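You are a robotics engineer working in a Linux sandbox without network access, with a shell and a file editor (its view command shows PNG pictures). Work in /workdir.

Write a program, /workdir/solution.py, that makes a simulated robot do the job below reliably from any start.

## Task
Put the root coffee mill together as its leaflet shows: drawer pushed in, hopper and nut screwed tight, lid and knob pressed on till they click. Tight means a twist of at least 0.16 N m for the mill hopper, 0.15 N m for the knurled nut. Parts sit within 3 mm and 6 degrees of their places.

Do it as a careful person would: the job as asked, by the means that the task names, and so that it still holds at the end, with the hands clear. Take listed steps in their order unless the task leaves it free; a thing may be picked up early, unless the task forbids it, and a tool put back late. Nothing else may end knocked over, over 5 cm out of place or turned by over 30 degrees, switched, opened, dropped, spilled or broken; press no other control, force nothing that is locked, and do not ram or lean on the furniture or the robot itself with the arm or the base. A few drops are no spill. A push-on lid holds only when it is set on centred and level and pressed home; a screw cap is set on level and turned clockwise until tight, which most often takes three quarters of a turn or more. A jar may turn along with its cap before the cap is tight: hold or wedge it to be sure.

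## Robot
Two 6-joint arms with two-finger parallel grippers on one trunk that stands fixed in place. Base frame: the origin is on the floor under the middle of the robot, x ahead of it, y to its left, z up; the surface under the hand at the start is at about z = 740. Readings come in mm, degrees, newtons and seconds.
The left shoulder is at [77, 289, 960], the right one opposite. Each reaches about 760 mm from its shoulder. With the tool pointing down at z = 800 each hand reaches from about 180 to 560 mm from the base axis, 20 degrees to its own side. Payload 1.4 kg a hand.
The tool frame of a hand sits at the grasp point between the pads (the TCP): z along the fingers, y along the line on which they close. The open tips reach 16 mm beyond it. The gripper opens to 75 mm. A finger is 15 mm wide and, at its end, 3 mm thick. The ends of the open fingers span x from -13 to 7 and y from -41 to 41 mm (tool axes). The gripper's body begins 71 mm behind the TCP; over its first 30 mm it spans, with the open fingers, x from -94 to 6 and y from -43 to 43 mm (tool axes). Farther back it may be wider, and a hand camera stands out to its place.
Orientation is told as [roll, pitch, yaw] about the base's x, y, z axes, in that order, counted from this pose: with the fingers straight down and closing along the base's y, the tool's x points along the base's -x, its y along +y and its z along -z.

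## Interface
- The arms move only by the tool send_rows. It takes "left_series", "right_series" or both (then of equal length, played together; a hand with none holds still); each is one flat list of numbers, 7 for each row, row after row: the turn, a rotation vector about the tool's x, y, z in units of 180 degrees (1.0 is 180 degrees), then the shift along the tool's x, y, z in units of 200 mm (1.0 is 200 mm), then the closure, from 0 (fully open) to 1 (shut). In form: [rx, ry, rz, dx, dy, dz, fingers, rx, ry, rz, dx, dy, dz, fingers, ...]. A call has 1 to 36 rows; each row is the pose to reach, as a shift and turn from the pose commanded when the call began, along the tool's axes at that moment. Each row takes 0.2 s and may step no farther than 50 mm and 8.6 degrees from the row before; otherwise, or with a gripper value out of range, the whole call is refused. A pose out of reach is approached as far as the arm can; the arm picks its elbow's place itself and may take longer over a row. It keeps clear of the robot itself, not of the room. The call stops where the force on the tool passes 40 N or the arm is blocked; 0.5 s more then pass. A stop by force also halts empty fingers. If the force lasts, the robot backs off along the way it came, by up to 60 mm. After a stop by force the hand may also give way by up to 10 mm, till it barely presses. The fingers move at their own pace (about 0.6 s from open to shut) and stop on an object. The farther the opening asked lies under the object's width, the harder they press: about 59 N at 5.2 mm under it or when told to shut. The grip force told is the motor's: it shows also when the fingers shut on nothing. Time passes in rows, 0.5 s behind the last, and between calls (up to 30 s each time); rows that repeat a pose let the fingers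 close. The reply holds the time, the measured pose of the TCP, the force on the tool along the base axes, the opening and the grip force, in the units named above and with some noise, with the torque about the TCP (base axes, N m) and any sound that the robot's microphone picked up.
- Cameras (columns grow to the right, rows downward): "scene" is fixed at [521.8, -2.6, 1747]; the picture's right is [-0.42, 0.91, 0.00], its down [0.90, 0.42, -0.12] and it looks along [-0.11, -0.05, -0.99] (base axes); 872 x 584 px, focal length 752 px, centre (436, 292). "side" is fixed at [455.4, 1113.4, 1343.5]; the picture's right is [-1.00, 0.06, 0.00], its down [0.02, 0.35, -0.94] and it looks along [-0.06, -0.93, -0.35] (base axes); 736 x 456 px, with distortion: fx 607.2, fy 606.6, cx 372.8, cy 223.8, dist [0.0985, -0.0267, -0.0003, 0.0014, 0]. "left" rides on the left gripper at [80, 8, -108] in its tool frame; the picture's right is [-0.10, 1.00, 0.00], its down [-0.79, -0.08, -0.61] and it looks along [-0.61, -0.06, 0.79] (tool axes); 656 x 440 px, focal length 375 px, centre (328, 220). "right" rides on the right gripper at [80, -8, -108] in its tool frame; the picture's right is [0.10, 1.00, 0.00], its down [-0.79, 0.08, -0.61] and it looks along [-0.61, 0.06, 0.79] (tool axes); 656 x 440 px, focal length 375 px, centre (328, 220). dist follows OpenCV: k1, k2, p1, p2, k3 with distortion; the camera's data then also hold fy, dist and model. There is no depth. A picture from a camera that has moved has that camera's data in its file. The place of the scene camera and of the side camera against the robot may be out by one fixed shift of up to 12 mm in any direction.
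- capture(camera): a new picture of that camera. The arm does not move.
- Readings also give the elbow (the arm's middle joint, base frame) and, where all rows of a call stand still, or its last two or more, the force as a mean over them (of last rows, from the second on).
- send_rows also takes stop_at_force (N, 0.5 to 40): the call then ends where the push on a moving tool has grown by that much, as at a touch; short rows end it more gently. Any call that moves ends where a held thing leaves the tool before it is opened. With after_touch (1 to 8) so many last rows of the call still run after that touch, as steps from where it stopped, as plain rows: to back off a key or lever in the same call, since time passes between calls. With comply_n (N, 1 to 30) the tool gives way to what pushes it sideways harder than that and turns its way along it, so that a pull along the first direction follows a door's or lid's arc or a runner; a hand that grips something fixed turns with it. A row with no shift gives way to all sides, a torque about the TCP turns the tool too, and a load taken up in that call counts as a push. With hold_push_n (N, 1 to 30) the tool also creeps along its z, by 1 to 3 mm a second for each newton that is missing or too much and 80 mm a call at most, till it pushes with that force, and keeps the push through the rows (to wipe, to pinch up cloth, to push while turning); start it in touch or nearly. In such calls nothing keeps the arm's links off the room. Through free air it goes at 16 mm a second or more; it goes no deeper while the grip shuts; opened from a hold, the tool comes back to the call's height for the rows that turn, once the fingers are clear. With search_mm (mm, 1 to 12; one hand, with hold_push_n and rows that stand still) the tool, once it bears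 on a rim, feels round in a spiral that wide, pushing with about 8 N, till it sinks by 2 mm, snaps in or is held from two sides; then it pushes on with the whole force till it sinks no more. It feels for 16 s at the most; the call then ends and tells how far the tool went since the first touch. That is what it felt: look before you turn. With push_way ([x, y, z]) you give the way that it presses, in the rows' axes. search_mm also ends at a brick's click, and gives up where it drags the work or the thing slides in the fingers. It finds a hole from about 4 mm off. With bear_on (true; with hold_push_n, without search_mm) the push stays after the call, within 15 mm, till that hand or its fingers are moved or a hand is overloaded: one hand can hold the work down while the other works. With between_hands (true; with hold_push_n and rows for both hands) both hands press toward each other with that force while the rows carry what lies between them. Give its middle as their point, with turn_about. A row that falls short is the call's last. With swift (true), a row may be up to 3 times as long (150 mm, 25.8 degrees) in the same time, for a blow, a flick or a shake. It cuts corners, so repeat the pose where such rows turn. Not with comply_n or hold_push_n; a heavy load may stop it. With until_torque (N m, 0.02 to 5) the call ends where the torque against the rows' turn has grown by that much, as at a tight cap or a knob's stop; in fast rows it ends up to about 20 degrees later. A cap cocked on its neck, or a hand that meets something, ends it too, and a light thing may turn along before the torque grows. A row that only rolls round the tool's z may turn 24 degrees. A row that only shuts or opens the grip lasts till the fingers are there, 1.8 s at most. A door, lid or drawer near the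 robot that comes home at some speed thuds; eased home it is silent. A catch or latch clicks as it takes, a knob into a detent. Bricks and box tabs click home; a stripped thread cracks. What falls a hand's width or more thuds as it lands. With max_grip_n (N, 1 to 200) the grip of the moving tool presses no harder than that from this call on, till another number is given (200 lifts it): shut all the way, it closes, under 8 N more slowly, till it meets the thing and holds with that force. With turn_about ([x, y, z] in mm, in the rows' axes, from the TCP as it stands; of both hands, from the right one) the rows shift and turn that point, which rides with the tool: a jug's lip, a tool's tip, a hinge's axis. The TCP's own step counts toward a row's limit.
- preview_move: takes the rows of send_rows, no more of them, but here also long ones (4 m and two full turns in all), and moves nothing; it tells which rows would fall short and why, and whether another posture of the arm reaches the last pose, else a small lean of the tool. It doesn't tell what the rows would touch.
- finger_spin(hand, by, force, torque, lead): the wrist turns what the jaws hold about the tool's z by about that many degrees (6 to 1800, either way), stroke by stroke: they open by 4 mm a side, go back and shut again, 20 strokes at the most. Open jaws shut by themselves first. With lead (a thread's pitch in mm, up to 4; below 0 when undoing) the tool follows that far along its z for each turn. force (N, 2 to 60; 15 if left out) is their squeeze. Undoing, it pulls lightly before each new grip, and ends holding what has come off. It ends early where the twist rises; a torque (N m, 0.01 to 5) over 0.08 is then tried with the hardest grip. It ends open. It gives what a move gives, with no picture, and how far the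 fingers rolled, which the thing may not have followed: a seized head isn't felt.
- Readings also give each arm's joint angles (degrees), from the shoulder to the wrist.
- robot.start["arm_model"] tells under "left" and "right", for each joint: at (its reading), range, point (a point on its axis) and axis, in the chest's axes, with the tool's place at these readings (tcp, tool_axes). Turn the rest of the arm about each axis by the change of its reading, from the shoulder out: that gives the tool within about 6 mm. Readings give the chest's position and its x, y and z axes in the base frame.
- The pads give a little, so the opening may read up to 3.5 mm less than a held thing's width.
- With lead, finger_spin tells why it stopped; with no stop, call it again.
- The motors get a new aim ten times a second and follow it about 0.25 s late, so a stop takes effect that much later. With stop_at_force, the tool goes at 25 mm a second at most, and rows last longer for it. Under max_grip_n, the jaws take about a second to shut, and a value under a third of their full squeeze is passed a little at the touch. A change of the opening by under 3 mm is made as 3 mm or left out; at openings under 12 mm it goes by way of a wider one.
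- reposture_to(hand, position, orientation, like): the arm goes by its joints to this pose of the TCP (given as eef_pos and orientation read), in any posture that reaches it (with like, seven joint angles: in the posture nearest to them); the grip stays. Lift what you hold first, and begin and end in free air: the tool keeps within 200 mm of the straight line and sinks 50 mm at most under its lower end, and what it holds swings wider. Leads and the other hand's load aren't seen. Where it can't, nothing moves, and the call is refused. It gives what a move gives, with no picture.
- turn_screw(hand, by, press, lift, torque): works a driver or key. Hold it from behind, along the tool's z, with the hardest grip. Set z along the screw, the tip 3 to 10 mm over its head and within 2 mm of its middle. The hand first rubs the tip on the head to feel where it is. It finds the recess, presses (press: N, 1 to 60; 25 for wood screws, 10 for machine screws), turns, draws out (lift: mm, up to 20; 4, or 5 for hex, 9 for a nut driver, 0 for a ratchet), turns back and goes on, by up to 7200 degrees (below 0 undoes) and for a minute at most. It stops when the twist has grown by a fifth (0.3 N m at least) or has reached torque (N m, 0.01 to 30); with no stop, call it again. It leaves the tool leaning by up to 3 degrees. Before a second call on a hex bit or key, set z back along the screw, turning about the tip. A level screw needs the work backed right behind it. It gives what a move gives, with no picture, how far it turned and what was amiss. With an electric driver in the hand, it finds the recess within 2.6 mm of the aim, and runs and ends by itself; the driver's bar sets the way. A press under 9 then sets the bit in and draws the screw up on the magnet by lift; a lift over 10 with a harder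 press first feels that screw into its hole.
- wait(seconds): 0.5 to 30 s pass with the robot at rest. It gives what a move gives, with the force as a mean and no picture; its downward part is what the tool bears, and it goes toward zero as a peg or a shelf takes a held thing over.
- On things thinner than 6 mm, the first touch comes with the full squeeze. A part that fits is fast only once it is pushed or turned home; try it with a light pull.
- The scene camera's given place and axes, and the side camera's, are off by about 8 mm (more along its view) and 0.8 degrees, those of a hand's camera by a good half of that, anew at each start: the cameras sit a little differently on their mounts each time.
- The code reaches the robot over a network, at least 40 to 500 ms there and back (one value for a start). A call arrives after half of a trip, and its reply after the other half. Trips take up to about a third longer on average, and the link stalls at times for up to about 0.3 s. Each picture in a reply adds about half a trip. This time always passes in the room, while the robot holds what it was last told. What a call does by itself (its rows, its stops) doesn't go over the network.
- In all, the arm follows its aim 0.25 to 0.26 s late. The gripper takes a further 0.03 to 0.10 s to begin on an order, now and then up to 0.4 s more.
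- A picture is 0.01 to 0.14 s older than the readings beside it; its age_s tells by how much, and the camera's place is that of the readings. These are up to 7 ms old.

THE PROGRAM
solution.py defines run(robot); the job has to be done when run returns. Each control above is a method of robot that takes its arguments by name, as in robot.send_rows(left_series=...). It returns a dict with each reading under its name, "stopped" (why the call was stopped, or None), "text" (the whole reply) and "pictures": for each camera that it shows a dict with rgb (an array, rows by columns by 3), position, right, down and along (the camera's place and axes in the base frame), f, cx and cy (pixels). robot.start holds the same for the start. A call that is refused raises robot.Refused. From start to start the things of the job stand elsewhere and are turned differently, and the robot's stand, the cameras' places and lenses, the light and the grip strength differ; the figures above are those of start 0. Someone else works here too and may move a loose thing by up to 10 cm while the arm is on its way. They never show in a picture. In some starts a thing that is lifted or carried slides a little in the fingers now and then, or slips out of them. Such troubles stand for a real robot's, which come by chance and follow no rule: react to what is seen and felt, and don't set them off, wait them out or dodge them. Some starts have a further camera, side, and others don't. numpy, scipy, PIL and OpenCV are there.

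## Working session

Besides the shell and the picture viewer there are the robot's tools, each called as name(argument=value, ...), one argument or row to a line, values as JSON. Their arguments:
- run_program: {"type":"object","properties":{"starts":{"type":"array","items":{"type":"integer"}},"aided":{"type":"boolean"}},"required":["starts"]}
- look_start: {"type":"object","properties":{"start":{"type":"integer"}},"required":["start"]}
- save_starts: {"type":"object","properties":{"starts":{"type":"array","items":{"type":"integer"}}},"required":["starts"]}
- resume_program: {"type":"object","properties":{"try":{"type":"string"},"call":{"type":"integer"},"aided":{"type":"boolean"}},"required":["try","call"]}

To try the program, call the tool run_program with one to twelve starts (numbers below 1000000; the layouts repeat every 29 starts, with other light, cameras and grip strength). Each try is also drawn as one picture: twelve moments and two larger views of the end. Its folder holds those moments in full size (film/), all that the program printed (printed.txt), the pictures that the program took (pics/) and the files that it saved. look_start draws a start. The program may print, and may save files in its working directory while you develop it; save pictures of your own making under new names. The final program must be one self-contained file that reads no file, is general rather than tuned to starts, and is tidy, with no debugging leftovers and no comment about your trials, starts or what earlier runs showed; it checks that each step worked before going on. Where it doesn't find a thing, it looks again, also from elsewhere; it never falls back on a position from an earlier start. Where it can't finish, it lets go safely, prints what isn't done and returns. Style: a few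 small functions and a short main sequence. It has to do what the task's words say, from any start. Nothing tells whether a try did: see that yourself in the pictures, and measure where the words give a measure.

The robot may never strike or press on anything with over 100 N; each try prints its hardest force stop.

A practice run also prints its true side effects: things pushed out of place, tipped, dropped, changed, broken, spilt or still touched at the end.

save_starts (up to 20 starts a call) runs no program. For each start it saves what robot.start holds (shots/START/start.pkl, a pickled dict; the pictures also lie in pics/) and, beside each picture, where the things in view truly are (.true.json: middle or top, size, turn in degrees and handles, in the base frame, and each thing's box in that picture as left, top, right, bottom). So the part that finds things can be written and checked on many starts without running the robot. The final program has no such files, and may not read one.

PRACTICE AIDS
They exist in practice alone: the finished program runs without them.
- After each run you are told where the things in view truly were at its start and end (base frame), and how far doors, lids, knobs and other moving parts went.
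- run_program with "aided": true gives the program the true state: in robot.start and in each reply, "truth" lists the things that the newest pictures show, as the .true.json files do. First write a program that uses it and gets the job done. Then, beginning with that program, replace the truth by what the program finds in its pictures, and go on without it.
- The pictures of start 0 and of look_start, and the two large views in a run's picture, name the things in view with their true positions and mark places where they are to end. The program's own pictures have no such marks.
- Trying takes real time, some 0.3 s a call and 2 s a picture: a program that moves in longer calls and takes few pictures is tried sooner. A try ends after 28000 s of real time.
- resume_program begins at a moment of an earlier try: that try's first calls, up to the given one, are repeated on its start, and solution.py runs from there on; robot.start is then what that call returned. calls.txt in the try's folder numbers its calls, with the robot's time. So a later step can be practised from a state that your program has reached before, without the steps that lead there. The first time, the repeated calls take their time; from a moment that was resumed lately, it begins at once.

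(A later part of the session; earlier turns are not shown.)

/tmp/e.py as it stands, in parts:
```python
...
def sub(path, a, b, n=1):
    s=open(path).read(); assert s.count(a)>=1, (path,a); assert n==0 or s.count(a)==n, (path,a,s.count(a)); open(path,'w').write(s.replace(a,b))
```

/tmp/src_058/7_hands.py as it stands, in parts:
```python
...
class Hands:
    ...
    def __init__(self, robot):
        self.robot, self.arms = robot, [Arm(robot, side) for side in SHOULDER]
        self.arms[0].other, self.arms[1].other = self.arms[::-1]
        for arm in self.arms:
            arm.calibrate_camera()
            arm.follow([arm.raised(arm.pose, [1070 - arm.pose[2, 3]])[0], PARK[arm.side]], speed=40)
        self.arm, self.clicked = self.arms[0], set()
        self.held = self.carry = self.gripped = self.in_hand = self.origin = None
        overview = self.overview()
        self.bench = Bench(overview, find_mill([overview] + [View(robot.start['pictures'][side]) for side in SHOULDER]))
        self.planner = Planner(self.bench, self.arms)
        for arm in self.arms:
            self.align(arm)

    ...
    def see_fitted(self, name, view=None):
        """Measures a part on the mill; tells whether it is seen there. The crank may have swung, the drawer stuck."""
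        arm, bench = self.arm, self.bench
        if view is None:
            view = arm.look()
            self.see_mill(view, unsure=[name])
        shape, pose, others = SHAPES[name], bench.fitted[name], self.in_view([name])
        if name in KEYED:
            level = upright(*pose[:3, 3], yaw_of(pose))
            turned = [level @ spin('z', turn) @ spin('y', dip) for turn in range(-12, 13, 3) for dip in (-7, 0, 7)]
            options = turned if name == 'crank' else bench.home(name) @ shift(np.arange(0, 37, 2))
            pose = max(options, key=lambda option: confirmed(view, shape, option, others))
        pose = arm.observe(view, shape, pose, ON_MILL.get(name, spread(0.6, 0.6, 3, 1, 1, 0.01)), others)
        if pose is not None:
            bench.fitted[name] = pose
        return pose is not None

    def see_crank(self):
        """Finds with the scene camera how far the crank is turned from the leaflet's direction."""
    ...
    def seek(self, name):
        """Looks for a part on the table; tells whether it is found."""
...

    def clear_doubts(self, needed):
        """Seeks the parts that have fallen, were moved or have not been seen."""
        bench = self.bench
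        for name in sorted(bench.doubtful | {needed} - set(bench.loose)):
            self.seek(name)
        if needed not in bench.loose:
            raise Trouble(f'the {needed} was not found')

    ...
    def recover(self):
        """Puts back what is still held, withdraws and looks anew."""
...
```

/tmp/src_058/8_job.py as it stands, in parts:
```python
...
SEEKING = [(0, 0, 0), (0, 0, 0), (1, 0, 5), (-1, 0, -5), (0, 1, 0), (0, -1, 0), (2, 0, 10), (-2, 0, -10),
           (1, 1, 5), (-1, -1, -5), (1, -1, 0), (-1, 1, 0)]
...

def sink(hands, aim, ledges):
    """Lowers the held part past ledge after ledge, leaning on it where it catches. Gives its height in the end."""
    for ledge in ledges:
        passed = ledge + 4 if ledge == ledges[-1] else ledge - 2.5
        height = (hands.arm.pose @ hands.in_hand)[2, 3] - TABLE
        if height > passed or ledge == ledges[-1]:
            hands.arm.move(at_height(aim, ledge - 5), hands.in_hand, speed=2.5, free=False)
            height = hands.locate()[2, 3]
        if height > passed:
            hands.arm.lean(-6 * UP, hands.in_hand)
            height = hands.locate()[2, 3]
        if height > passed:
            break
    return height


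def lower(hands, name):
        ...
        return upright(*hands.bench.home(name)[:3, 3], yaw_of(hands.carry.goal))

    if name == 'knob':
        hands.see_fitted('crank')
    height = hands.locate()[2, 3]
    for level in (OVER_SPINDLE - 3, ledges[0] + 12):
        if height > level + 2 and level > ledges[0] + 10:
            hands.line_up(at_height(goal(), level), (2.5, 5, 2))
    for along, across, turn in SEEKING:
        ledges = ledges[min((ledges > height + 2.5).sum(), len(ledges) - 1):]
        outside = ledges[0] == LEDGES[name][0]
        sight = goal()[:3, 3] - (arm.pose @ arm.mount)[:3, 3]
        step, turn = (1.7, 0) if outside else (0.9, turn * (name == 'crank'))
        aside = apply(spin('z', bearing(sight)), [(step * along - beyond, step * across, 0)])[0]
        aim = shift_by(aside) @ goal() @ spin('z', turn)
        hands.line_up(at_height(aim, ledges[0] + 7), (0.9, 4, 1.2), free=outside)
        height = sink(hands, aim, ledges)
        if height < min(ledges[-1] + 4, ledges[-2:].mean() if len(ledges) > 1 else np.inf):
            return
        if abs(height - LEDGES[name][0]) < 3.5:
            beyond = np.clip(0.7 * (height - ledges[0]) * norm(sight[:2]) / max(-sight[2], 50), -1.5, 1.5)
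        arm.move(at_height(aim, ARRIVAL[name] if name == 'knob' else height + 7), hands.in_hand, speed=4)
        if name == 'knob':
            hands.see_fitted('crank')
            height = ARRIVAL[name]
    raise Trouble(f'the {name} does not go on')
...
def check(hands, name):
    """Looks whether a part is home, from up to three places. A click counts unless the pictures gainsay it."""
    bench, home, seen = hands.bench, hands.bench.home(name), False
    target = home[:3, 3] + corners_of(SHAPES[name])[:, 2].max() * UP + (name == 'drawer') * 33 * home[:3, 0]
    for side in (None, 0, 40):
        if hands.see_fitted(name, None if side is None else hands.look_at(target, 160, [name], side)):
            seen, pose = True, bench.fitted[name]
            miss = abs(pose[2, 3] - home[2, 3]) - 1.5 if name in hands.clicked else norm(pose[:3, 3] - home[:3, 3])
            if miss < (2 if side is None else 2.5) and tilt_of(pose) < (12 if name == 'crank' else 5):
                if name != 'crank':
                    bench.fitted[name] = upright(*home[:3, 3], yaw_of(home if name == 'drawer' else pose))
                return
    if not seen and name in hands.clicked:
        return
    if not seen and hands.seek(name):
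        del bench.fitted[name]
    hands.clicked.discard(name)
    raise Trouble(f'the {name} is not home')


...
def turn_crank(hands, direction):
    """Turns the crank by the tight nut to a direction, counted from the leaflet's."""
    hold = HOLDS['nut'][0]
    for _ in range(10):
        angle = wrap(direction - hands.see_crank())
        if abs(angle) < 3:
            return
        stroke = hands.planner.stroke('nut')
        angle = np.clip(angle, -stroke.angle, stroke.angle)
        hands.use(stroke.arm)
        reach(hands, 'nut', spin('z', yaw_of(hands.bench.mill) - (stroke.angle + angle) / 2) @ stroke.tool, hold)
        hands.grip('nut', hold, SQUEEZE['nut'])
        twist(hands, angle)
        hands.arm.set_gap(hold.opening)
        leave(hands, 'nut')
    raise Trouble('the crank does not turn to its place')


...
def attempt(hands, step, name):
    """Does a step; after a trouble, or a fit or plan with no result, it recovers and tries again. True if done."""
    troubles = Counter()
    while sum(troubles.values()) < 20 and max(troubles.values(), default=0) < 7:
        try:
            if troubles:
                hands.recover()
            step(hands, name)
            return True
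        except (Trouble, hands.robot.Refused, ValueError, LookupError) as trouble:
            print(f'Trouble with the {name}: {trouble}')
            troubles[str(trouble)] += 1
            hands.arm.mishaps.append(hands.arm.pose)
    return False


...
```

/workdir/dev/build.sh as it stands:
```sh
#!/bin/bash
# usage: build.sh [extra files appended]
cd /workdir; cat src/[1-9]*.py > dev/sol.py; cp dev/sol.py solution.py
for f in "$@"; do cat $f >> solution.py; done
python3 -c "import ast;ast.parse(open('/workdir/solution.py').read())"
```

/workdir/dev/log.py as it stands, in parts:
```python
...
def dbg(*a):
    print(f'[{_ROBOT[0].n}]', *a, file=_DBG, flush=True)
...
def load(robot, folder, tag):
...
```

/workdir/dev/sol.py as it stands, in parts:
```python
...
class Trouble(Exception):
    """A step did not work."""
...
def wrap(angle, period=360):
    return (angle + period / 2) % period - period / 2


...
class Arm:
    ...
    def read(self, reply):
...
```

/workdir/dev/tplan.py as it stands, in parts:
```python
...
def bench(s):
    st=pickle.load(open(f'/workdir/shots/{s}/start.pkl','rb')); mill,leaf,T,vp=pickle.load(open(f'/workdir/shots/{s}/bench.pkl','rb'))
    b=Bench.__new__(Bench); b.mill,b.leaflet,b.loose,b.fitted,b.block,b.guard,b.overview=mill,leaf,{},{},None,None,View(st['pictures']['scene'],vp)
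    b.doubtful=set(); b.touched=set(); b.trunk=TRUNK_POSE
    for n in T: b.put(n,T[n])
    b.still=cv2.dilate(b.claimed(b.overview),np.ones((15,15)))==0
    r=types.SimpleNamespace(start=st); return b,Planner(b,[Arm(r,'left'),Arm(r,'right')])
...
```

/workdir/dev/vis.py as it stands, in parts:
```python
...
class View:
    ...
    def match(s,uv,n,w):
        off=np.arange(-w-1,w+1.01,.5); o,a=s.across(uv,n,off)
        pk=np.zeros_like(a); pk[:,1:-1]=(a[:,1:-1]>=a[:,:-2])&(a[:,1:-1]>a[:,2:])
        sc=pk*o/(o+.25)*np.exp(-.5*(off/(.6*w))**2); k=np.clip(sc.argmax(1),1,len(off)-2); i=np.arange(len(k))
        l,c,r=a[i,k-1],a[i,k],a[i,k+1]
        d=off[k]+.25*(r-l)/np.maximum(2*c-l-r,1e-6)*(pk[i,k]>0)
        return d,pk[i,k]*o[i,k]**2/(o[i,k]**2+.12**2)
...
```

```bash
cd /workdir; cat > /tmp/st.py <<'E'
import glob,re,pickle,sys,numpy as np
def calls(folder, want):
    out={}
    with open(folder+'/log.pkl','rb') as f:
        n=0
        while n<=max(want):
            try: c=pickle.load(f)
            except EOFError: break
            if n in want: out[n]=c
            n+=1
    return out
for folder in sorted(glob.glob('runs/05[5-8]_start*')):
    try: L=open(folder+'/dbg.txt').read().split('\n')
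    except: continue
    for i,l in enumerate(L):
        if 'leave nut' in l and 'TWIST' in L[i-1] and 'AT [' in L[i-2]:
            n0=int(re.match(r'\[(\d+)',L[i-2]).group(1)); n1=int(re.match(r'\[(\d+)',L[i-1]).group(1))
            C=calls(folder,{n0-1,n0,n1})
            kw=C[n1][1]; side='left' if 'left_series' in kw else 'right'
            a=C[n0][2].get(side+'_eef_pos',C[n0-1][2].get(side+'_eef_pos')); b=C[n1][2][side+'_eef_pos']
            seen=[x.split('SEEN nut')[1][:24] for x in L[i:i+60] if 'SEEN nut' in x][:2]
            print(folder[5:], L[i-2].split('AT')[1][:22], 'dz',np.round(np.array(b)-a,1), L[i-1].split('lag')[1][:34], seen)
E
python3 /tmp/st.py; echo; grep -c "SEEN .* None" runs/05[5-8]_start*/dbg.txt | grep -v ":0"; grep "SEEN .* None" runs/05[5-8]_start*/dbg.txt | awk '{print $1,$3}' | sed 's/\[.*\]//' | sort | uniq -c
```

```text
055_start203  [  0.2   1.1 167.2] [ dz [-2.6  2.   0.4]  [ 0.4  0.5 -0.8  0.7 -0.9  0.5] g [' [ -0.4  -0.3 167. ] [0.', ' [ -0.5  -0.3 167.2] [0.']
055_start206  [  0.2   0.1 166.6] [ dz [ 0.3  1.8 -0.9]  [ 0.2  0.1 -0.2  0.3 -1.   0.8] g [' [  0.2   0.4 167.3] [ 0', ' [  0.4   0.6 167.5] [ 0']
055_start209  [  0.3   1.  166.8] [ dz [-0.5  1.9 -0.7]  [ 0.4  0.5 -0.9  0.8 -1.   0.8] g [' [  0.3   0.5 167.3] [ 1', ' [  0.4   0.6 167.1] [ 0']
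055_start210  [ -0.2   1.6 167.2] [ dz [-0.8  3.4 -0.9]  [ 0.3  0.5 -1.   1.1 -0.9  0.7] g [' [ -0.5  -0.3 167.1] [ 0', ' [ -0.5  -0.2 167.2] [0.']
055_start211  [  0.5   0.1 166.5] [ dz [ 3.7  0.9 -0.9]  [ 0.2  0.4 -0.9  0.8 -0.8  0.3] g [' [  0.3   0.6 166.8] [ 1', ' [  0.3   0.9 167. ] [ 1']
055_start212  [  0.6   0.7 166.9] [ dz [-0.7  2.2  0.8]  [ 0.4  0.7 -1.3  1.2 -1.   0.7] g [' [  0.3   0.3 167. ] [ 1', ' [  0.4   0.6 167.2] [ 1']
055_start216  [  0.6   0.3 167. ] [ dz [-1.5  2.2  0.4]  [ 0.3  0.8 -1.3  1.  -0.8  0.3] g [' [  0.2   0.1 167.2] [ 0', ' [  0.2   0.2 167.2] [ 0']
055_start217  [ -0.    0.3 167. ] [ dz [-0.4  1.6  0.4]  [ 0.3  0.8 -1.4  1.1 -1.   1.1] g [' [ -0.3  -0.1 167. ] [-0', ' [ -0.4  -0.3 166.9] [-0']
055_start219  [  0.1   0.9 167.3] [ dz [-1.3  3.3  0. ]  [ 0.3  0.6 -1.   0.9 -1.1  0.9] g [' [ -0.4  -0.2 166.9] [0.', ' [ -0.5  -0.3 167.1] [0.']
055_start221  [ -0.2   0.7 167.1] [ dz [-2.2  3.   0.1]  [ 0.3  0.6 -1.   1.  -1.   0.7] g [' [  0.2   0.3 166.5] [ 1', ' [  0.2   0.6 166.8] [ 1']
055_start223  [  0.5   0.7 166.8] [ dz [-2.4  1.9 -0.6]  [ 0.2  0.4 -0.6  0.5 -0.8  0.7] g [' [  0.2   0.6 167.5] [ 1', ' [  0.3   0.8 167.6] [1.']
056_start233  [  0.2  -0.4 166.7] [ dz [1.8 2.5 2.9]  [ 0.2  0.5 -0.5  0.4 -0.6  0.3] g [' [ -0.    0.3 166.9] [ 0', ' [  0.    0.4 167. ] [ 0']
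056_start236  [  1.4  -0.3 167.3] [ dz [0.8 1.7 1.9]  [ 0.3  0.5 -0.5  0.2 -0.8  0.4] g [' [  0.2  -0.2 166.6] [ 0', ' [  0.3  -0.4 166.6] [ 0']
056_start242  [  0.7   0.4 166.4] [ dz [-0.2 -0.1 -0.3]  [ 0.2 -0.1  0.   0.1 -0.4  0.8] g [' [  0.3  -0.3 166.2] [ 0', ' [  0.5  -0.4 166.7] [ 0']
056_start243  [ -0.2  -0.6 166.4] [ dz [-0.7  2.1  0.2]  [ 0.5  0.6 -0.7  0.7 -1.1  0.9] g [' [ -0.2   0.1 166.9] [0.', ' [ -0.2   0.2 166.9] [-0']
056_start244  [  0.6  -0.1 167. ] [ dz [3.4 2.4 0.4]  [ 0.2  0.8 -1.5  1.6 -1.1  0.6] g [' [ -0.2  -0.1 167.2] [ 0', ' [ -0.2  -0.1 167.1] [0.']
056_start245  [  0.3   0.8 167.3] [ dz [-1.1  1.8  1.7]  [ 0.3  0.6 -0.7  0.5 -0.7  0.4] g [' [  0.2   0.4 167.5] [1.', ' [  0.3   0.6 167.6] [1.']
056_start246  [ -0.1   0.6 166.9] [ dz [-0.3  2.3  1.3]  [ 0.1  0.8 -1.2  1.  -0.7  0.4] g [' [ -0.4  -0.2 167. ] [ 0', ' [ -0.5  -0.2 167. ] [0.']
056_start247  [  0.4   0.  166. ] [ dz [ 0.6  2.  -0.2]  [ 0.4 -0.1  0.   0.2 -1.2  0.7] g [' [ -0.1   0.1 166.3] [0.', ' [ -0.2   0.1 166.5] [0.']
056_start250  [  0.1  -0.1 166.9] [ dz [-2.2  3.2  0.2]  [ 0.2  0.6 -1.   0.9 -0.7  0.4] g [' [  0.3   0.5 166.9] [ 1', ' [  0.4   0.7 166.9] [ 1']
056_start266  [ -0.2   0.4 166.8] [ dz [-1.   2.2  1. ]  [ 0.3  0.2 -0.2  0.3 -1.3  1.1] g [' [ -0.3  -0.2 167.1] [0.', ' [ -0.4  -0.3 167.1] [0.']
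057_start267  [  0.7   1.2 167.2] [ dz [ 0.   1.4 -0.7]  [ 0.3  0.4 -0.7  0.6 -0.7  0.8] g [' [  0.3   0.4 167.5] [ 0', ' [  0.5   0.5 167.2] [ 0']
057_start268  [ -0.4   0.8 167.1] [ dz [-1.   2.6 -0.6]  [ 0.2  0.3 -0.5  0.4 -0.8  0.5] g [' [ -0.4  -0.1 167. ] [-0', ' [ -0.5  -0.1 167.1] [-0']
057_start269  [ -0.5   0.1 166.9] [ dz [ 3.4  1.9 -1.2]  [ 0.1  0.4 -0.9  0.7 -0.8  0.6] g [' [  0.3   0.5 167. ] [ 0', ' [  0.4   0.6 167.1] [ 0']
057_start270  [  0.3   0.  166.7] [ dz [-1.2  2.   2.4]  [ 0.3  0.6 -0.7  0.4 -0.8  0.6] g [' [  0.4   0.4 167. ] [ 0', ' [  0.5   0.7 167.2] [ 0']
057_start274  [ -0.2   0.7 167. ] [ dz [-1.5  2.6  0.4]  [ 0.2  0.8 -1.3  1.2 -1.   0.6] g [' [  0.2   0.3 166.9] [ 1', ' [  0.2   0.4 166.9] [1.']
057_start275  [ -0.7  -0.1 167.1] [ dz [-1.1  3.   0.4]  [ 0.2  0.6 -1.   0.8 -1.1  0.7] g [' [ -0.2  -0.1 167. ] [0.', ' [ -0.3  -0.2 167.1] [0.']
057_start277  [ -0.1   1.  167. ] [ dz [-1.   2.7  0. ]  [ 0.4  0.4 -0.7  0.7 -1.   0.9] g [' [ -0.3  -0.1 166.9] [0.', ' [ -0.4  -0.1 166.9] [0.']
057_start279  [  0.1  -0.6 167.3] [ dz [-2.4  2.9  0.1]  [ 0.2  0.6 -1.   0.9 -0.5  0.2] g [' [  0.1   0.4 167.4] [ 1', ' [  0.3   0.5 167.1] [ 1']
057_start283  [ -0.8  -0.2 167.4] [ dz [ 4.5  2.7 -1.6]  [ 0.2  0.6 -1.1  0.8 -0.9  0.4] g [' [ -0.2   0.  166.4] [0.', ' [ -0.4   0.1 166.7] [0.']
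057_start290  [  0.    0.9 167.5] [ dz [-2.7  1.5  0.2]  [ 0.4  0.7 -1.2  1.1 -1.1  0.7] g [' [ -0.3  -0.3 167. ] [0.', ' [ -0.4  -0.4 167.2] [0.']
057_start293  [  0.5   0.8 167. ] [ dz [-0.8  2.3 -0.6]  [ 0.4  0.6 -1.1  1.  -1.1  0.9] g [' [  0.1   0.5 167.2] [ 1', ' [  0.2   0.7 167.2] [ 1']
057_start295  [  0.4   0.5 166.6] [ dz [-0.6  3.   1.1]  [ 0.4  0.1 -0.1  0.2 -1.2  0.7] g [' [ -0.3  -0.2 166.8] [0.', ' [ -0.5  -0.2 166.9] [0.']
058_start291  [  0.6  -0.5 166.8] [ dz [1.4 2.5 1.7]  [ 0.3  0.8 -1.3  1.  -0.8  0.4] g [' [ -0.1  -0.  167.1] [ 0', ' [ -0.2  -0.  167.1] [0.']
058_start292  [  1.3  -0.5 167. ] [ dz [2.7 4.4 1.6]  [ 0.3  0.4 -0.7  0.6 -0.9  0.3] g [' [  0.3   0.  166.9] [ 0', ' [  0.5   0.1 167.1] [ 1']
058_start294  [ -0.6   1.3 168. ] [ dz [-1.4  0.2  4.1]  [ 0.4  0.5 -0.1 -0.2 -0.8  0.3] g [' None', ' None']
058_start300  [  0.4   0.  166.2] [ dz [-0.3 -0.2 -0.2]  [ 0.3 -0.1  0.1 -0.1 -0.5  0.7] g [' [  0.1  -0.2 166.4] [ 0', ' [  0.2  -0.3 166.5] [ 0']
058_start302  [  0.1  -0.2 166.9] [ dz [ 2.9  1.8 -1.3]  [ 0.1  0.2 -0.6  0.7 -0.8  0.5] g [' [ -0.1  -0.2 166.9] [-0', ' [ -0.2  -0.3 166.9] [-0']
058_start307  [  0.4   0.4 166.8] [ dz [ 2.   3.4 -0.4]  [ 0.3  0.1 -0.2  0.3 -0.8  0.7] g [' [  0.7   0.1 166.1] [ 0', ' [  0.9   0.2 166.3] [ 0']
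058_start310  [  0.2   0.5 166.8] [ dz [-2.7  1.6 -0.6]  [ 0.3  0.8 -1.2  1.1 -0.9  1.3] g [' [ -0.    0.5 166.8] [1.', ' [ -0.    0.6 166.8] [1.']
058_start311  [  0.2  -0.4 167.3] [ dz [-2.1  6.7  0.2]  [ 0.2  0.5 -0.7  0.6 -0.7  0.6] g [' [  0.1   0.2 167.4] [0.', ' [  0.3   0.3 167.2] [0.']
058_start313  [  0.2  -0.  167.2] [ dz [-2.1  2.3 -1.2]  [ 0.3  0.7 -1.1  1.  -1.   0.7] g [' [  0.1   0.3 167.3] [0.', ' [  0.2   0.5 167.2] [0.']
058_start314  [ -0.1  -0.3 167.2] [ dz [2.7 5.1 2.3]  [ 0.2  0.7 -1.   0.7 -0.9  0.5] g [' [ -0.3  -0.3 167.3] [0.', ' [ -0.4  -0.5 167. ] [-0']
058_start316  [  0.7   0.6 167. ] [ dz [1.1 1.5 0.3]  [ 0.3  0.6 -1.   0.9 -0.8  0.8] g [' [ -0.2  -0.1 167.2] [ 0', ' [ -0.3  -0.1 167.2] [0.']
058_start318  [  0.3   0.6 166.9] [ dz [-0.7  2.4 -0.2]  [ 0.4  0.2 -0.4  0.4 -0.9  0.8] g [' [  0.2   0.2 167. ] [ 0', ' [  0.3   0.2 167. ] [ 0']

runs/055_start203/dbg.txt:1
runs/055_start206/dbg.txt:3
runs/055_start209/dbg.txt:1
runs/055_start210/dbg.txt:1
runs/055_start211/dbg.txt:1
runs/055_start212/dbg.txt:1
runs/055_start216/dbg.txt:1
runs/055_start217/dbg.txt:1
runs/055_start219/dbg.txt:1
runs/055_start221/dbg.txt:1
runs/055_start223/dbg.txt:1
runs/056_start233/dbg.txt:1
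runs/056_start236/dbg.txt:1
runs/056_start242/dbg.txt:1
runs/056_start243/dbg.txt:1
runs/056_start244/dbg.txt:1
runs/056_start245/dbg.txt:1
runs/056_start246/dbg.txt:1
runs/056_start247/dbg.txt:1
runs/056_start250/dbg.txt:1
runs/056_start266/dbg.txt:1
runs/057_start267/dbg.txt:1
runs/057_start268/dbg.txt:1
runs/057_start269/dbg.txt:1
runs/057_start270/dbg.txt:1
runs/057_start274/dbg.txt:1
runs/057_start275/dbg.txt:1
runs/057_start277/dbg.txt:1
runs/057_start279/dbg.txt:1
runs/057_start283/dbg.txt:1
runs/057_start290/dbg.txt:1
runs/057_start293/dbg.txt:1
runs/057_start295/dbg.txt:1
runs/058_start291/dbg.txt:1
runs/058_start292/dbg.txt:1
runs/058_start294/dbg.txt:14
runs/058_start300/dbg.txt:1
runs/058_start302/dbg.txt:1
runs/058_start307/dbg.txt:1
runs/058_start310/dbg.txt:1
runs/058_start311/dbg.txt:1
runs/058_start313/dbg.txt:1
runs/058_start314/dbg.txt:1
runs/058_start316/dbg.txt:1
runs/058_start318/dbg.txt:1
      1 runs/055_start203/dbg.txt: knob
      2 runs/055_start206/dbg.txt: hopper
      1 runs/055_start206/dbg.txt: knob
      1 runs/055_start209/dbg.txt: knob
      1 runs/055_start210/dbg.txt: knob
      1 runs/055_start211/dbg.txt: knob
      1 runs/055_start212/dbg.txt: knob
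      1 runs/055_start216/dbg.txt: knob
      1 runs/055_start217/dbg.txt: knob
      1 runs/055_start219/dbg.txt: knob
      1 runs/055_start221/dbg.txt: knob
      1 runs/055_start223/dbg.txt: knob
      1 runs/056_start233/dbg.txt: knob
      1 runs/056_start236/dbg.txt: knob
      1 runs/056_start242/dbg.txt: knob
      1 runs/056_start243/dbg.txt: knob
      1 runs/056_start244/dbg.txt: knob
      1 runs/056_start245/dbg.txt: knob
      1 runs/056_start246/dbg.txt: knob
      1 runs/056_start247/dbg.txt: knob
      1 runs/056_start250/dbg.txt: knob
      1 runs/056_start266/dbg.txt: knob
      1 runs/057_start267/dbg.txt: knob
      1 runs/057_start268/dbg.txt: knob
      1 runs/057_start269/dbg.txt: knob
      1 runs/057_start270/dbg.txt: knob
      1 runs/057_start274/dbg.txt: knob
      1 runs/057_start275/dbg.txt: knob
      1 runs/057_start277/dbg.txt: knob
      1 runs/057_start279/dbg.txt: knob
      1 runs/057_start283/dbg.txt: knob
      1 runs/057_start290/dbg.txt: knob
      1 runs/057_start293/dbg.txt: knob
      1 runs/057_start295/dbg.txt: knob
      1 runs/058_start291/dbg.txt: knob
      1 runs/058_start292/dbg.txt: knob
     14 runs/058_start294/dbg.txt: nut
      1 runs/058_start300/dbg.txt: knob
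      1 runs/058_start302/dbg.txt: knob
      1 runs/058_start307/dbg.txt: knob
      1 runs/058_start310/dbg.txt: knob
      1 runs/058_start311/dbg.txt: knob
      1 runs/058_start313/dbg.txt: knob
      1 runs/058_start314/dbg.txt: knob
      1 runs/058_start316/dbg.txt: knob
      1 runs/058_start318/dbg.txt: knob
```

```bash
cd /workdir; cat > /tmp/ed1.py <<'E'
import sys; sys.path.insert(0,'/tmp')
from e import sub
H='src/7_hands.py'; J='src/8_job.py'
sub(H,'''self.arm, self.clicked = self.arms[0], set()''','''self.arm, self.clicked, self.unseen = self.arms[0], set(), None''')
sub(H,'''        if pose is not None:
            bench.fitted[name] = pose
        return pose is not None
''','''        self.unseen = name if pose is None else None
        if pose is not None:
            bench.fitted[name] = pose
        return pose is not None
''')
sub(H,'''    def clear_doubts(self, needed):''','''    def reclaim(self, name):
        """A part that was no longer seen on the mill is sought on the table, to be fetched again from there."""
        if name == self.unseen and name in self.bench.fitted and self.seek(name):
            del self.bench.fitted[name]
        self.unseen = None

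    def clear_doubts(self, needed):''')
sub(J,'''    if not seen and name in hands.clicked:
        return
    if not seen and hands.seek(name):
        del bench.fitted[name]
    hands.clicked.discard(name)
    raise Trouble(f'the {name} is not home')
''','''    if seen or name not in hands.clicked:
        hands.clicked.discard(name)
        raise Trouble(f'the {name} is not home')
''')
sub(J,'''                hands.recover()
            step(hands, name)''','''                hands.recover()
                hands.reclaim(name)
            step(hands, name)''')
sub(J,'''def sink(hands, aim, ledges):''','''def sink(hands, aim, ledges, slack):''')
sub(J,'''passed = ledge + 4 if ledge''','''passed = ledge + slack if ledge''')
sub(J,'''    for along, across, turn in SEEKING:
''','''    for count, (along, across, turn) in enumerate(SEEKING):
''')
sub(J,'''        height = sink(hands, aim, ledges)
        if height < min(ledges[-1] + 4, ledges''','''        slack = 0.7 + count / 4 if name == 'nut' else 4    # the nut sinks only a little into its thread
        height = sink(hands, aim, ledges, slack)
        if height < min(ledges[-1] + slack, ledges''')
sub(J,'''    for _ in range(10):
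        angle = wrap(direction - hands.see_crank())
        if abs(angle) < 3:
            return
''','''    for count in range(10):
        angle = wrap(direction - hands.see_crank())
        if abs(angle) < min(2 + count / 4, 3):
            return
''')
E
python3 /tmp/ed1.py; grep -h "CRANK" runs/058_start314/dbg.txt runs/058_start313/dbg.txt runs/058_start311/dbg.txt runs/058_start310/dbg.txt; for r in runs/05[78]_start*; do echo $r $(awk '/STEP aim_crank/{f=1} f&&/CRANK/{printf "%s ",$3}' $r/dbg.txt); done; dev/res.sh 058_start294 7 9
```

```text
[355]    CRANK 160.2
[492]    CRANK -115.5
[505]    CRANK 1.4
[575]    CRANK 2.5
[580]    CRANK 2.2
[551]    CRANK -68.5
[700]    CRANK -114.1
[713]    CRANK 0.0
[749]    CRANK -1.7
[754]    CRANK -1.1
[376]    CRANK -80.9
[534]    CRANK -113.6
[547]    CRANK -0.6
[583]    CRANK -0.5
[588]    CRANK -0.4
[495]    CRANK -9.3
[712]    CRANK -116.0
[726]    CRANK -11.1
[740]    CRANK -0.8
[777]    CRANK -0.1
[782]    CRANK 0.1
runs/057_start267 -0.4
runs/057_start268 -0.2
runs/057_start269 -62.3 -0.1
runs/057_start270 -61.1 -1.6
runs/057_start274 -0.1
runs/057_start275 -1.3
runs/057_start277 -1.2
runs/057_start279 -1.3
runs/057_start283 -48.3 -2.7
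runs/057_start290 -61.2 -0.6
runs/057_start293 -1.1
runs/057_start295 -15.6 -1.1
runs/058_start291 -88.5 -2.4
runs/058_start292 -47.2 -1.8
runs/058_start294
runs/058_start300 -43.3 -1.6
runs/058_start302 -103.6 -13.9 0.0
runs/058_start307 -0.9
runs/058_start310 0.1
runs/058_start311 -0.4
runs/058_start313 -1.1
runs/058_start314 2.2
runs/058_start316 -59.4 -1.8
runs/058_start318 -15.7 -0.2
call 359
```

resume_program(
  try="058_start294",
  call=359,
)

```text
start 294: the program ran to its end; ended at 2080 s after 332 calls; force stops 0; side effects: none; picture: runs/059_start294/film.png
truly, at the start (base frame, mm): mill drawer middle [367.0, 100.0, 758.0], turned -112.0 degrees; burr spindle middle [627.0, -8.0, 794.0], turned -101.0 degrees; ring burr middle [543.0, -199.0, 748.0], turned -101.0 degrees; spacer ring middle [298.0, -69.0, 744.0], turned -39.0 degrees; mill crank middle [378.0, -26.0, 753.0], turned 68.0 degrees; mill hopper middle [631.0, 213.0, 765.0], turned 12.0 degrees; hopper lid middle [467.0, -107.0, 749.0], turned 59.0 degrees; knurled nut middle [505.0, 319.0, 748.0], turned 173.0 degrees; crank knob middle [494.0, 232.0, 754.0], turned 141.0 degrees; leaf drying tray middle [362.0, -320.0, 751.0], turned -90.0 degrees; roof peg middle [497.0, -291.0, 760.0], turned -90.0 degrees; spindle block middle [627.0, -8.0, 748.0], turned -101.0 degrees; peg block middle [497.0, -315.0, 751.0], turned -90.0 degrees; roof peg middle [497.0, -339.0, 760.0], turned -90.0 degrees; root coffee carton middle [347.0, 490.0, 750.0], turned 7.0 degrees
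truly, at the end (base frame, mm): mill drawer middle [508.0, 119.0, 770.0], turned -90.0 degrees; burr spindle middle [527.0, 120.0, 856.0], turned -6.0 degrees; ring burr middle [528.0, 120.0, 828.0], turned -71.0 degrees; spacer ring middle [527.0, 120.0, 888.0], turned 2.0 degrees; mill crank middle [528.0, 87.0, 905.0], turned -89.0 degrees; mill hopper middle [527.0, 120.0, 845.0], turned -173.0 degrees; hopper lid middle [527.0, 120.0, 874.0], turned 89.0 degrees; knurled nut middle [527.0, 119.0, 909.0], turned -177.0 degrees; crank knob middle [528.0, 54.0, 915.0], turned -173.0 degrees; root coffee carton middle [347.0, 490.0, 750.0], turned 7.0 degrees; yellow mailer right front ear middle [322.0, 671.0, 741.0], turned to -0.0 degrees (shut 90.0, open 0.0); flower drying tray middle [362.0, -470.0, 751.0], turned -90.0 degrees; yellow mailer right inner wall middle [405.0, 594.0, 741.0], turned to 0.0 degrees (shut 90.0, open 0.0); yellow mailer right wall top middle [405.0, 627.0, 741.0], turned to 0.0 degrees (shut 90.0, open 0.0); leaf drying tray middle [362.0, -320.0, 751.0], turned -90.0 degrees; yellow mailer right outer wall middle [405.0, 661.0, 741.0], turned to -0.0 degrees (shut 90.0, open 0.0)
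truly, parts that move: yellow mailer right front ear turns from 90 (shut) to 0 (open) degrees: -0 at the start, -0 to -0 on the way, -0 at the end; yellow mailer right inner wall turns from 90 (shut) to 0 (open) degrees: 0 at the start, 0 to 0 on the way, 0 at the end; yellow mailer right wall top turns from 90 (shut) to 0 (open) degrees: 0 at the start, 0 to 0 on the way, 0 at the end; yellow mailer right outer wall turns from 90 (shut) to 0 (open) degrees: -0 at the start, -0 to -0 on the way, -0 at the end; yellow mailer right back ear turns from 90 (shut) to 0 (open) degrees: 0 at the start, 0 to 0 on the way, 0 at the end
```

```bash
cd /workdir; ls runs | tail -3; grep "STEP\|CARRY\|TROUBLE\|EXAM\|INSPECT\|AT \[\|LEAN\|CRANK\|END" runs/059_start294/dbg.txt | cut -c1-150 | head -60; cat runs/059_start294/printed.txt; python3 -c "import pickle;print('call',pickle.load(open('/workdir/runs/058_start294/ck_10.pkl','rb'))['n'])"
```

```text
058_start316
058_start318
059_start294
[0] t=0 STEP screw_nut nut
[0] CARRY nut left pitch 23 23 cost 1.6 tip 4 SEAT
[14]    AT [  0.6   0.1 180.3] [ 0.4 -0.2] yaw 180.0 gap 23.8 lag [-0.  -0.1 -0.3  0.1  0.1  0.1]
[15]    AT [  0.6   0.2 180.4] [ 0.4 -0.3] yaw 179.9 gap 23.8 lag [-0.  -0.1 -0.3  0.1  0.1  0.1]
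[17]    AT [  1.3   1.2 175.3] [0.1 0. ] yaw 179.8 gap 23.8 lag [ 0.1  0.3 -0.3  0.1 -0.1 -0. ]
[19]    AT [  1.    1.  173.5] [-0.1  0. ] yaw 179.8 gap 23.8 lag [ 0.1  0.1 -0.3  0.1  0.  -0. ]
[21]    AT [  0.8  -0.2 173.1] [0.2 0.2] yaw 180.0 gap 23.8 lag [ 0.1  0.  -0.2  0.  -0.1 -0. ]
[23]    AT [  0.3  -0.2 166.7] [-0.  -0.1] yaw 179.9 gap 23.8 lag [ 0.1  0.4  0.3 -0.4 -0.1 -0.1]
[30]    CRANK -88.1
[252] t=1828 STEP press_knob knob
[253]    CRANK 12.8
[266]    CRANK -75.2
[266] CARRY knob left pitch 23 23 cost 0.9 tip 11 SEAT
[281]    AT [ 64.1  16.9 189.9] [-0.3  0.3] yaw 149.8 gap 23.8 lag [-0.  -0.1 -0.2  0.   0.1  0. ]
[282]    AT [ 64.   16.9 190. ] [-0.4  0.3] yaw 149.7 gap 23.8 lag [-0.  -0.1 -0.2  0.   0.1  0. ]
[284]    AT [ 62.3  16.7 185.7] [-0.1  0. ] yaw 150.2 gap 23.8 lag [-0.1 -0.1  0.2  0.   0.1  0. ]
[286]    AT [ 64.1  18.9 186.3] [-0.1 -0. ] yaw 149.8 gap 23.8 lag [ 0.  -0.   0.1 -0.1  0.   0. ]
[288]    AT [ 64.5  18.6 184.3] [-0.1  0.1] yaw 149.7 gap 23.8 lag [ 0.1 -0.  -0.1  0.   0.  -0. ]
[290]    AT [ 63.4  18.7 184.8] [ 0.1 -0.2] yaw 149.7 gap 23.8 lag [ 0.2 -0.  -0.1  0.2  0.  -0.1]
[292]    AT [ 63.7  17.6 184.1] [0.  0.1] yaw 149.9 gap 23.4 lag [ 0.1 -0.1 -0.1  0.2 -0.  -0.1]
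[294]    AT [ 63.7  17.5 174. ] [0.  0.3] yaw 149.9 gap 23.4 lag [-0.   0.   0.1 -0.1 -0.  -0.1]
[296]    AT [ 63.1  17.4 160.7] [0.1 0.1] yaw 150.0 gap 23.4 lag [ 0.1  0.1  0.1 -0.1 -0.1  0. ]
[308]    CRANK -75.1
[311] t=2010 STEP aim_crank crank
[313]    CRANK -77.6
[328]    CRANK -0.8
[328] t=2067 STEP let_go hands
[332] END
call 543
```

```bash
cd /workdir; dev/build.sh; rm -rf /tmp/src_060; cp -r src /tmp/src_060; cp solution.py /tmp/sol_060.py; python3 -m pyflakes solution.py 2>&1 | head; python3 -c "
import ast;ast.parse(open('solution.py').read())
import solution; print('ok', solution.run)"; awk 'length>125' solution.py | wc -l; grep -n "open(\|pickle\|dbg\|truth\|print(" solution.py; head -24 solution.py; diff -r /tmp/src_058 src
```

```text
python3.13: No module named pyflakes
ok <function run at 0x7f979a605d00>
0
2381:            print(f'Trouble with the {name}: {trouble}')
2395:        print('Nothing is done:', trouble)
2402:    print('Not done: ' + ', '.join(dict.fromkeys(name for _, name in left)) if left else 'The mill is put together.')
"""Assembles the root coffee mill.

The scene camera finds the mill and its parts. The hand cameras fit edge models of them, which
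also tells how far each arm truly is from its readings. Lengths are in mm, angles in degrees.
"""
from collections import Counter
from contextlib import suppress
from copy import copy
from dataclasses import dataclass, replace
from itertools import product
from operator import itemgetter

import cv2
import numpy as np
from numpy.linalg import inv, norm
from scipy.spatial.transform import Rotation

TABLE = 740.0
UP = np.array([0, 0, 1.0])
first = itemgetter(0)


class Trouble(Exception):
    """A step did not work."""
diff -r /tmp/src_058/7_hands.py src/7_hands.py
21c21
<         self.arm, self.clicked = self.arms[0], set()
---
>         self.arm, self.clicked, self.unseen = self.arms[0], set(), None
108a109
>         self.unseen = name if pose is None else None
230a232,237
> 
>     def reclaim(self, name):
>         """A part that was no longer seen on the mill is sought on the table, to be fetched again from there."""
>         if name == self.unseen and name in self.bench.fitted and self.seek(name):
>             del self.bench.fitted[name]
>         self.unseen = None
diff -r /tmp/src_058/8_job.py src/8_job.py
38c38
< def sink(hands, aim, ledges):
---
> def sink(hands, aim, ledges, slack):
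41c41
<         passed = ledge + 4 if ledge == ledges[-1] else ledge - 2.5
---
>         passed = ledge + slack if ledge == ledges[-1] else ledge - 2.5
67c67
<     for along, across, turn in SEEKING:
---
>     for count, (along, across, turn) in enumerate(SEEKING):
75,76c75,77
<         height = sink(hands, aim, ledges)
<         if height < min(ledges[-1] + 4, ledges[-2:].mean() if len(ledges) > 1 else np.inf):
---
>         slack = 0.7 + count / 4 if name == 'nut' else 4    # the nut sinks only a little into its thread
>         height = sink(hands, aim, ledges, slack)
>         if height < min(ledges[-1] + slack, ledges[-2:].mean() if len(ledges) > 1 else np.inf):
108,113c109,111
<     if not seen and name in hands.clicked:
<         return
<     if not seen and hands.seek(name):
<         del bench.fitted[name]
<     hands.clicked.discard(name)
<     raise Trouble(f'the {name} is not home')
---
>     if seen or name not in hands.clicked:
>         hands.clicked.discard(name)
>         raise Trouble(f'the {name} is not home')
335c333
<     for _ in range(10):
---
>     for count in range(10):
337c335
<         if abs(angle) < 3:
---
>         if abs(angle) < min(2 + count / 4, 3):
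371a370
>                 hands.reclaim(name)
```

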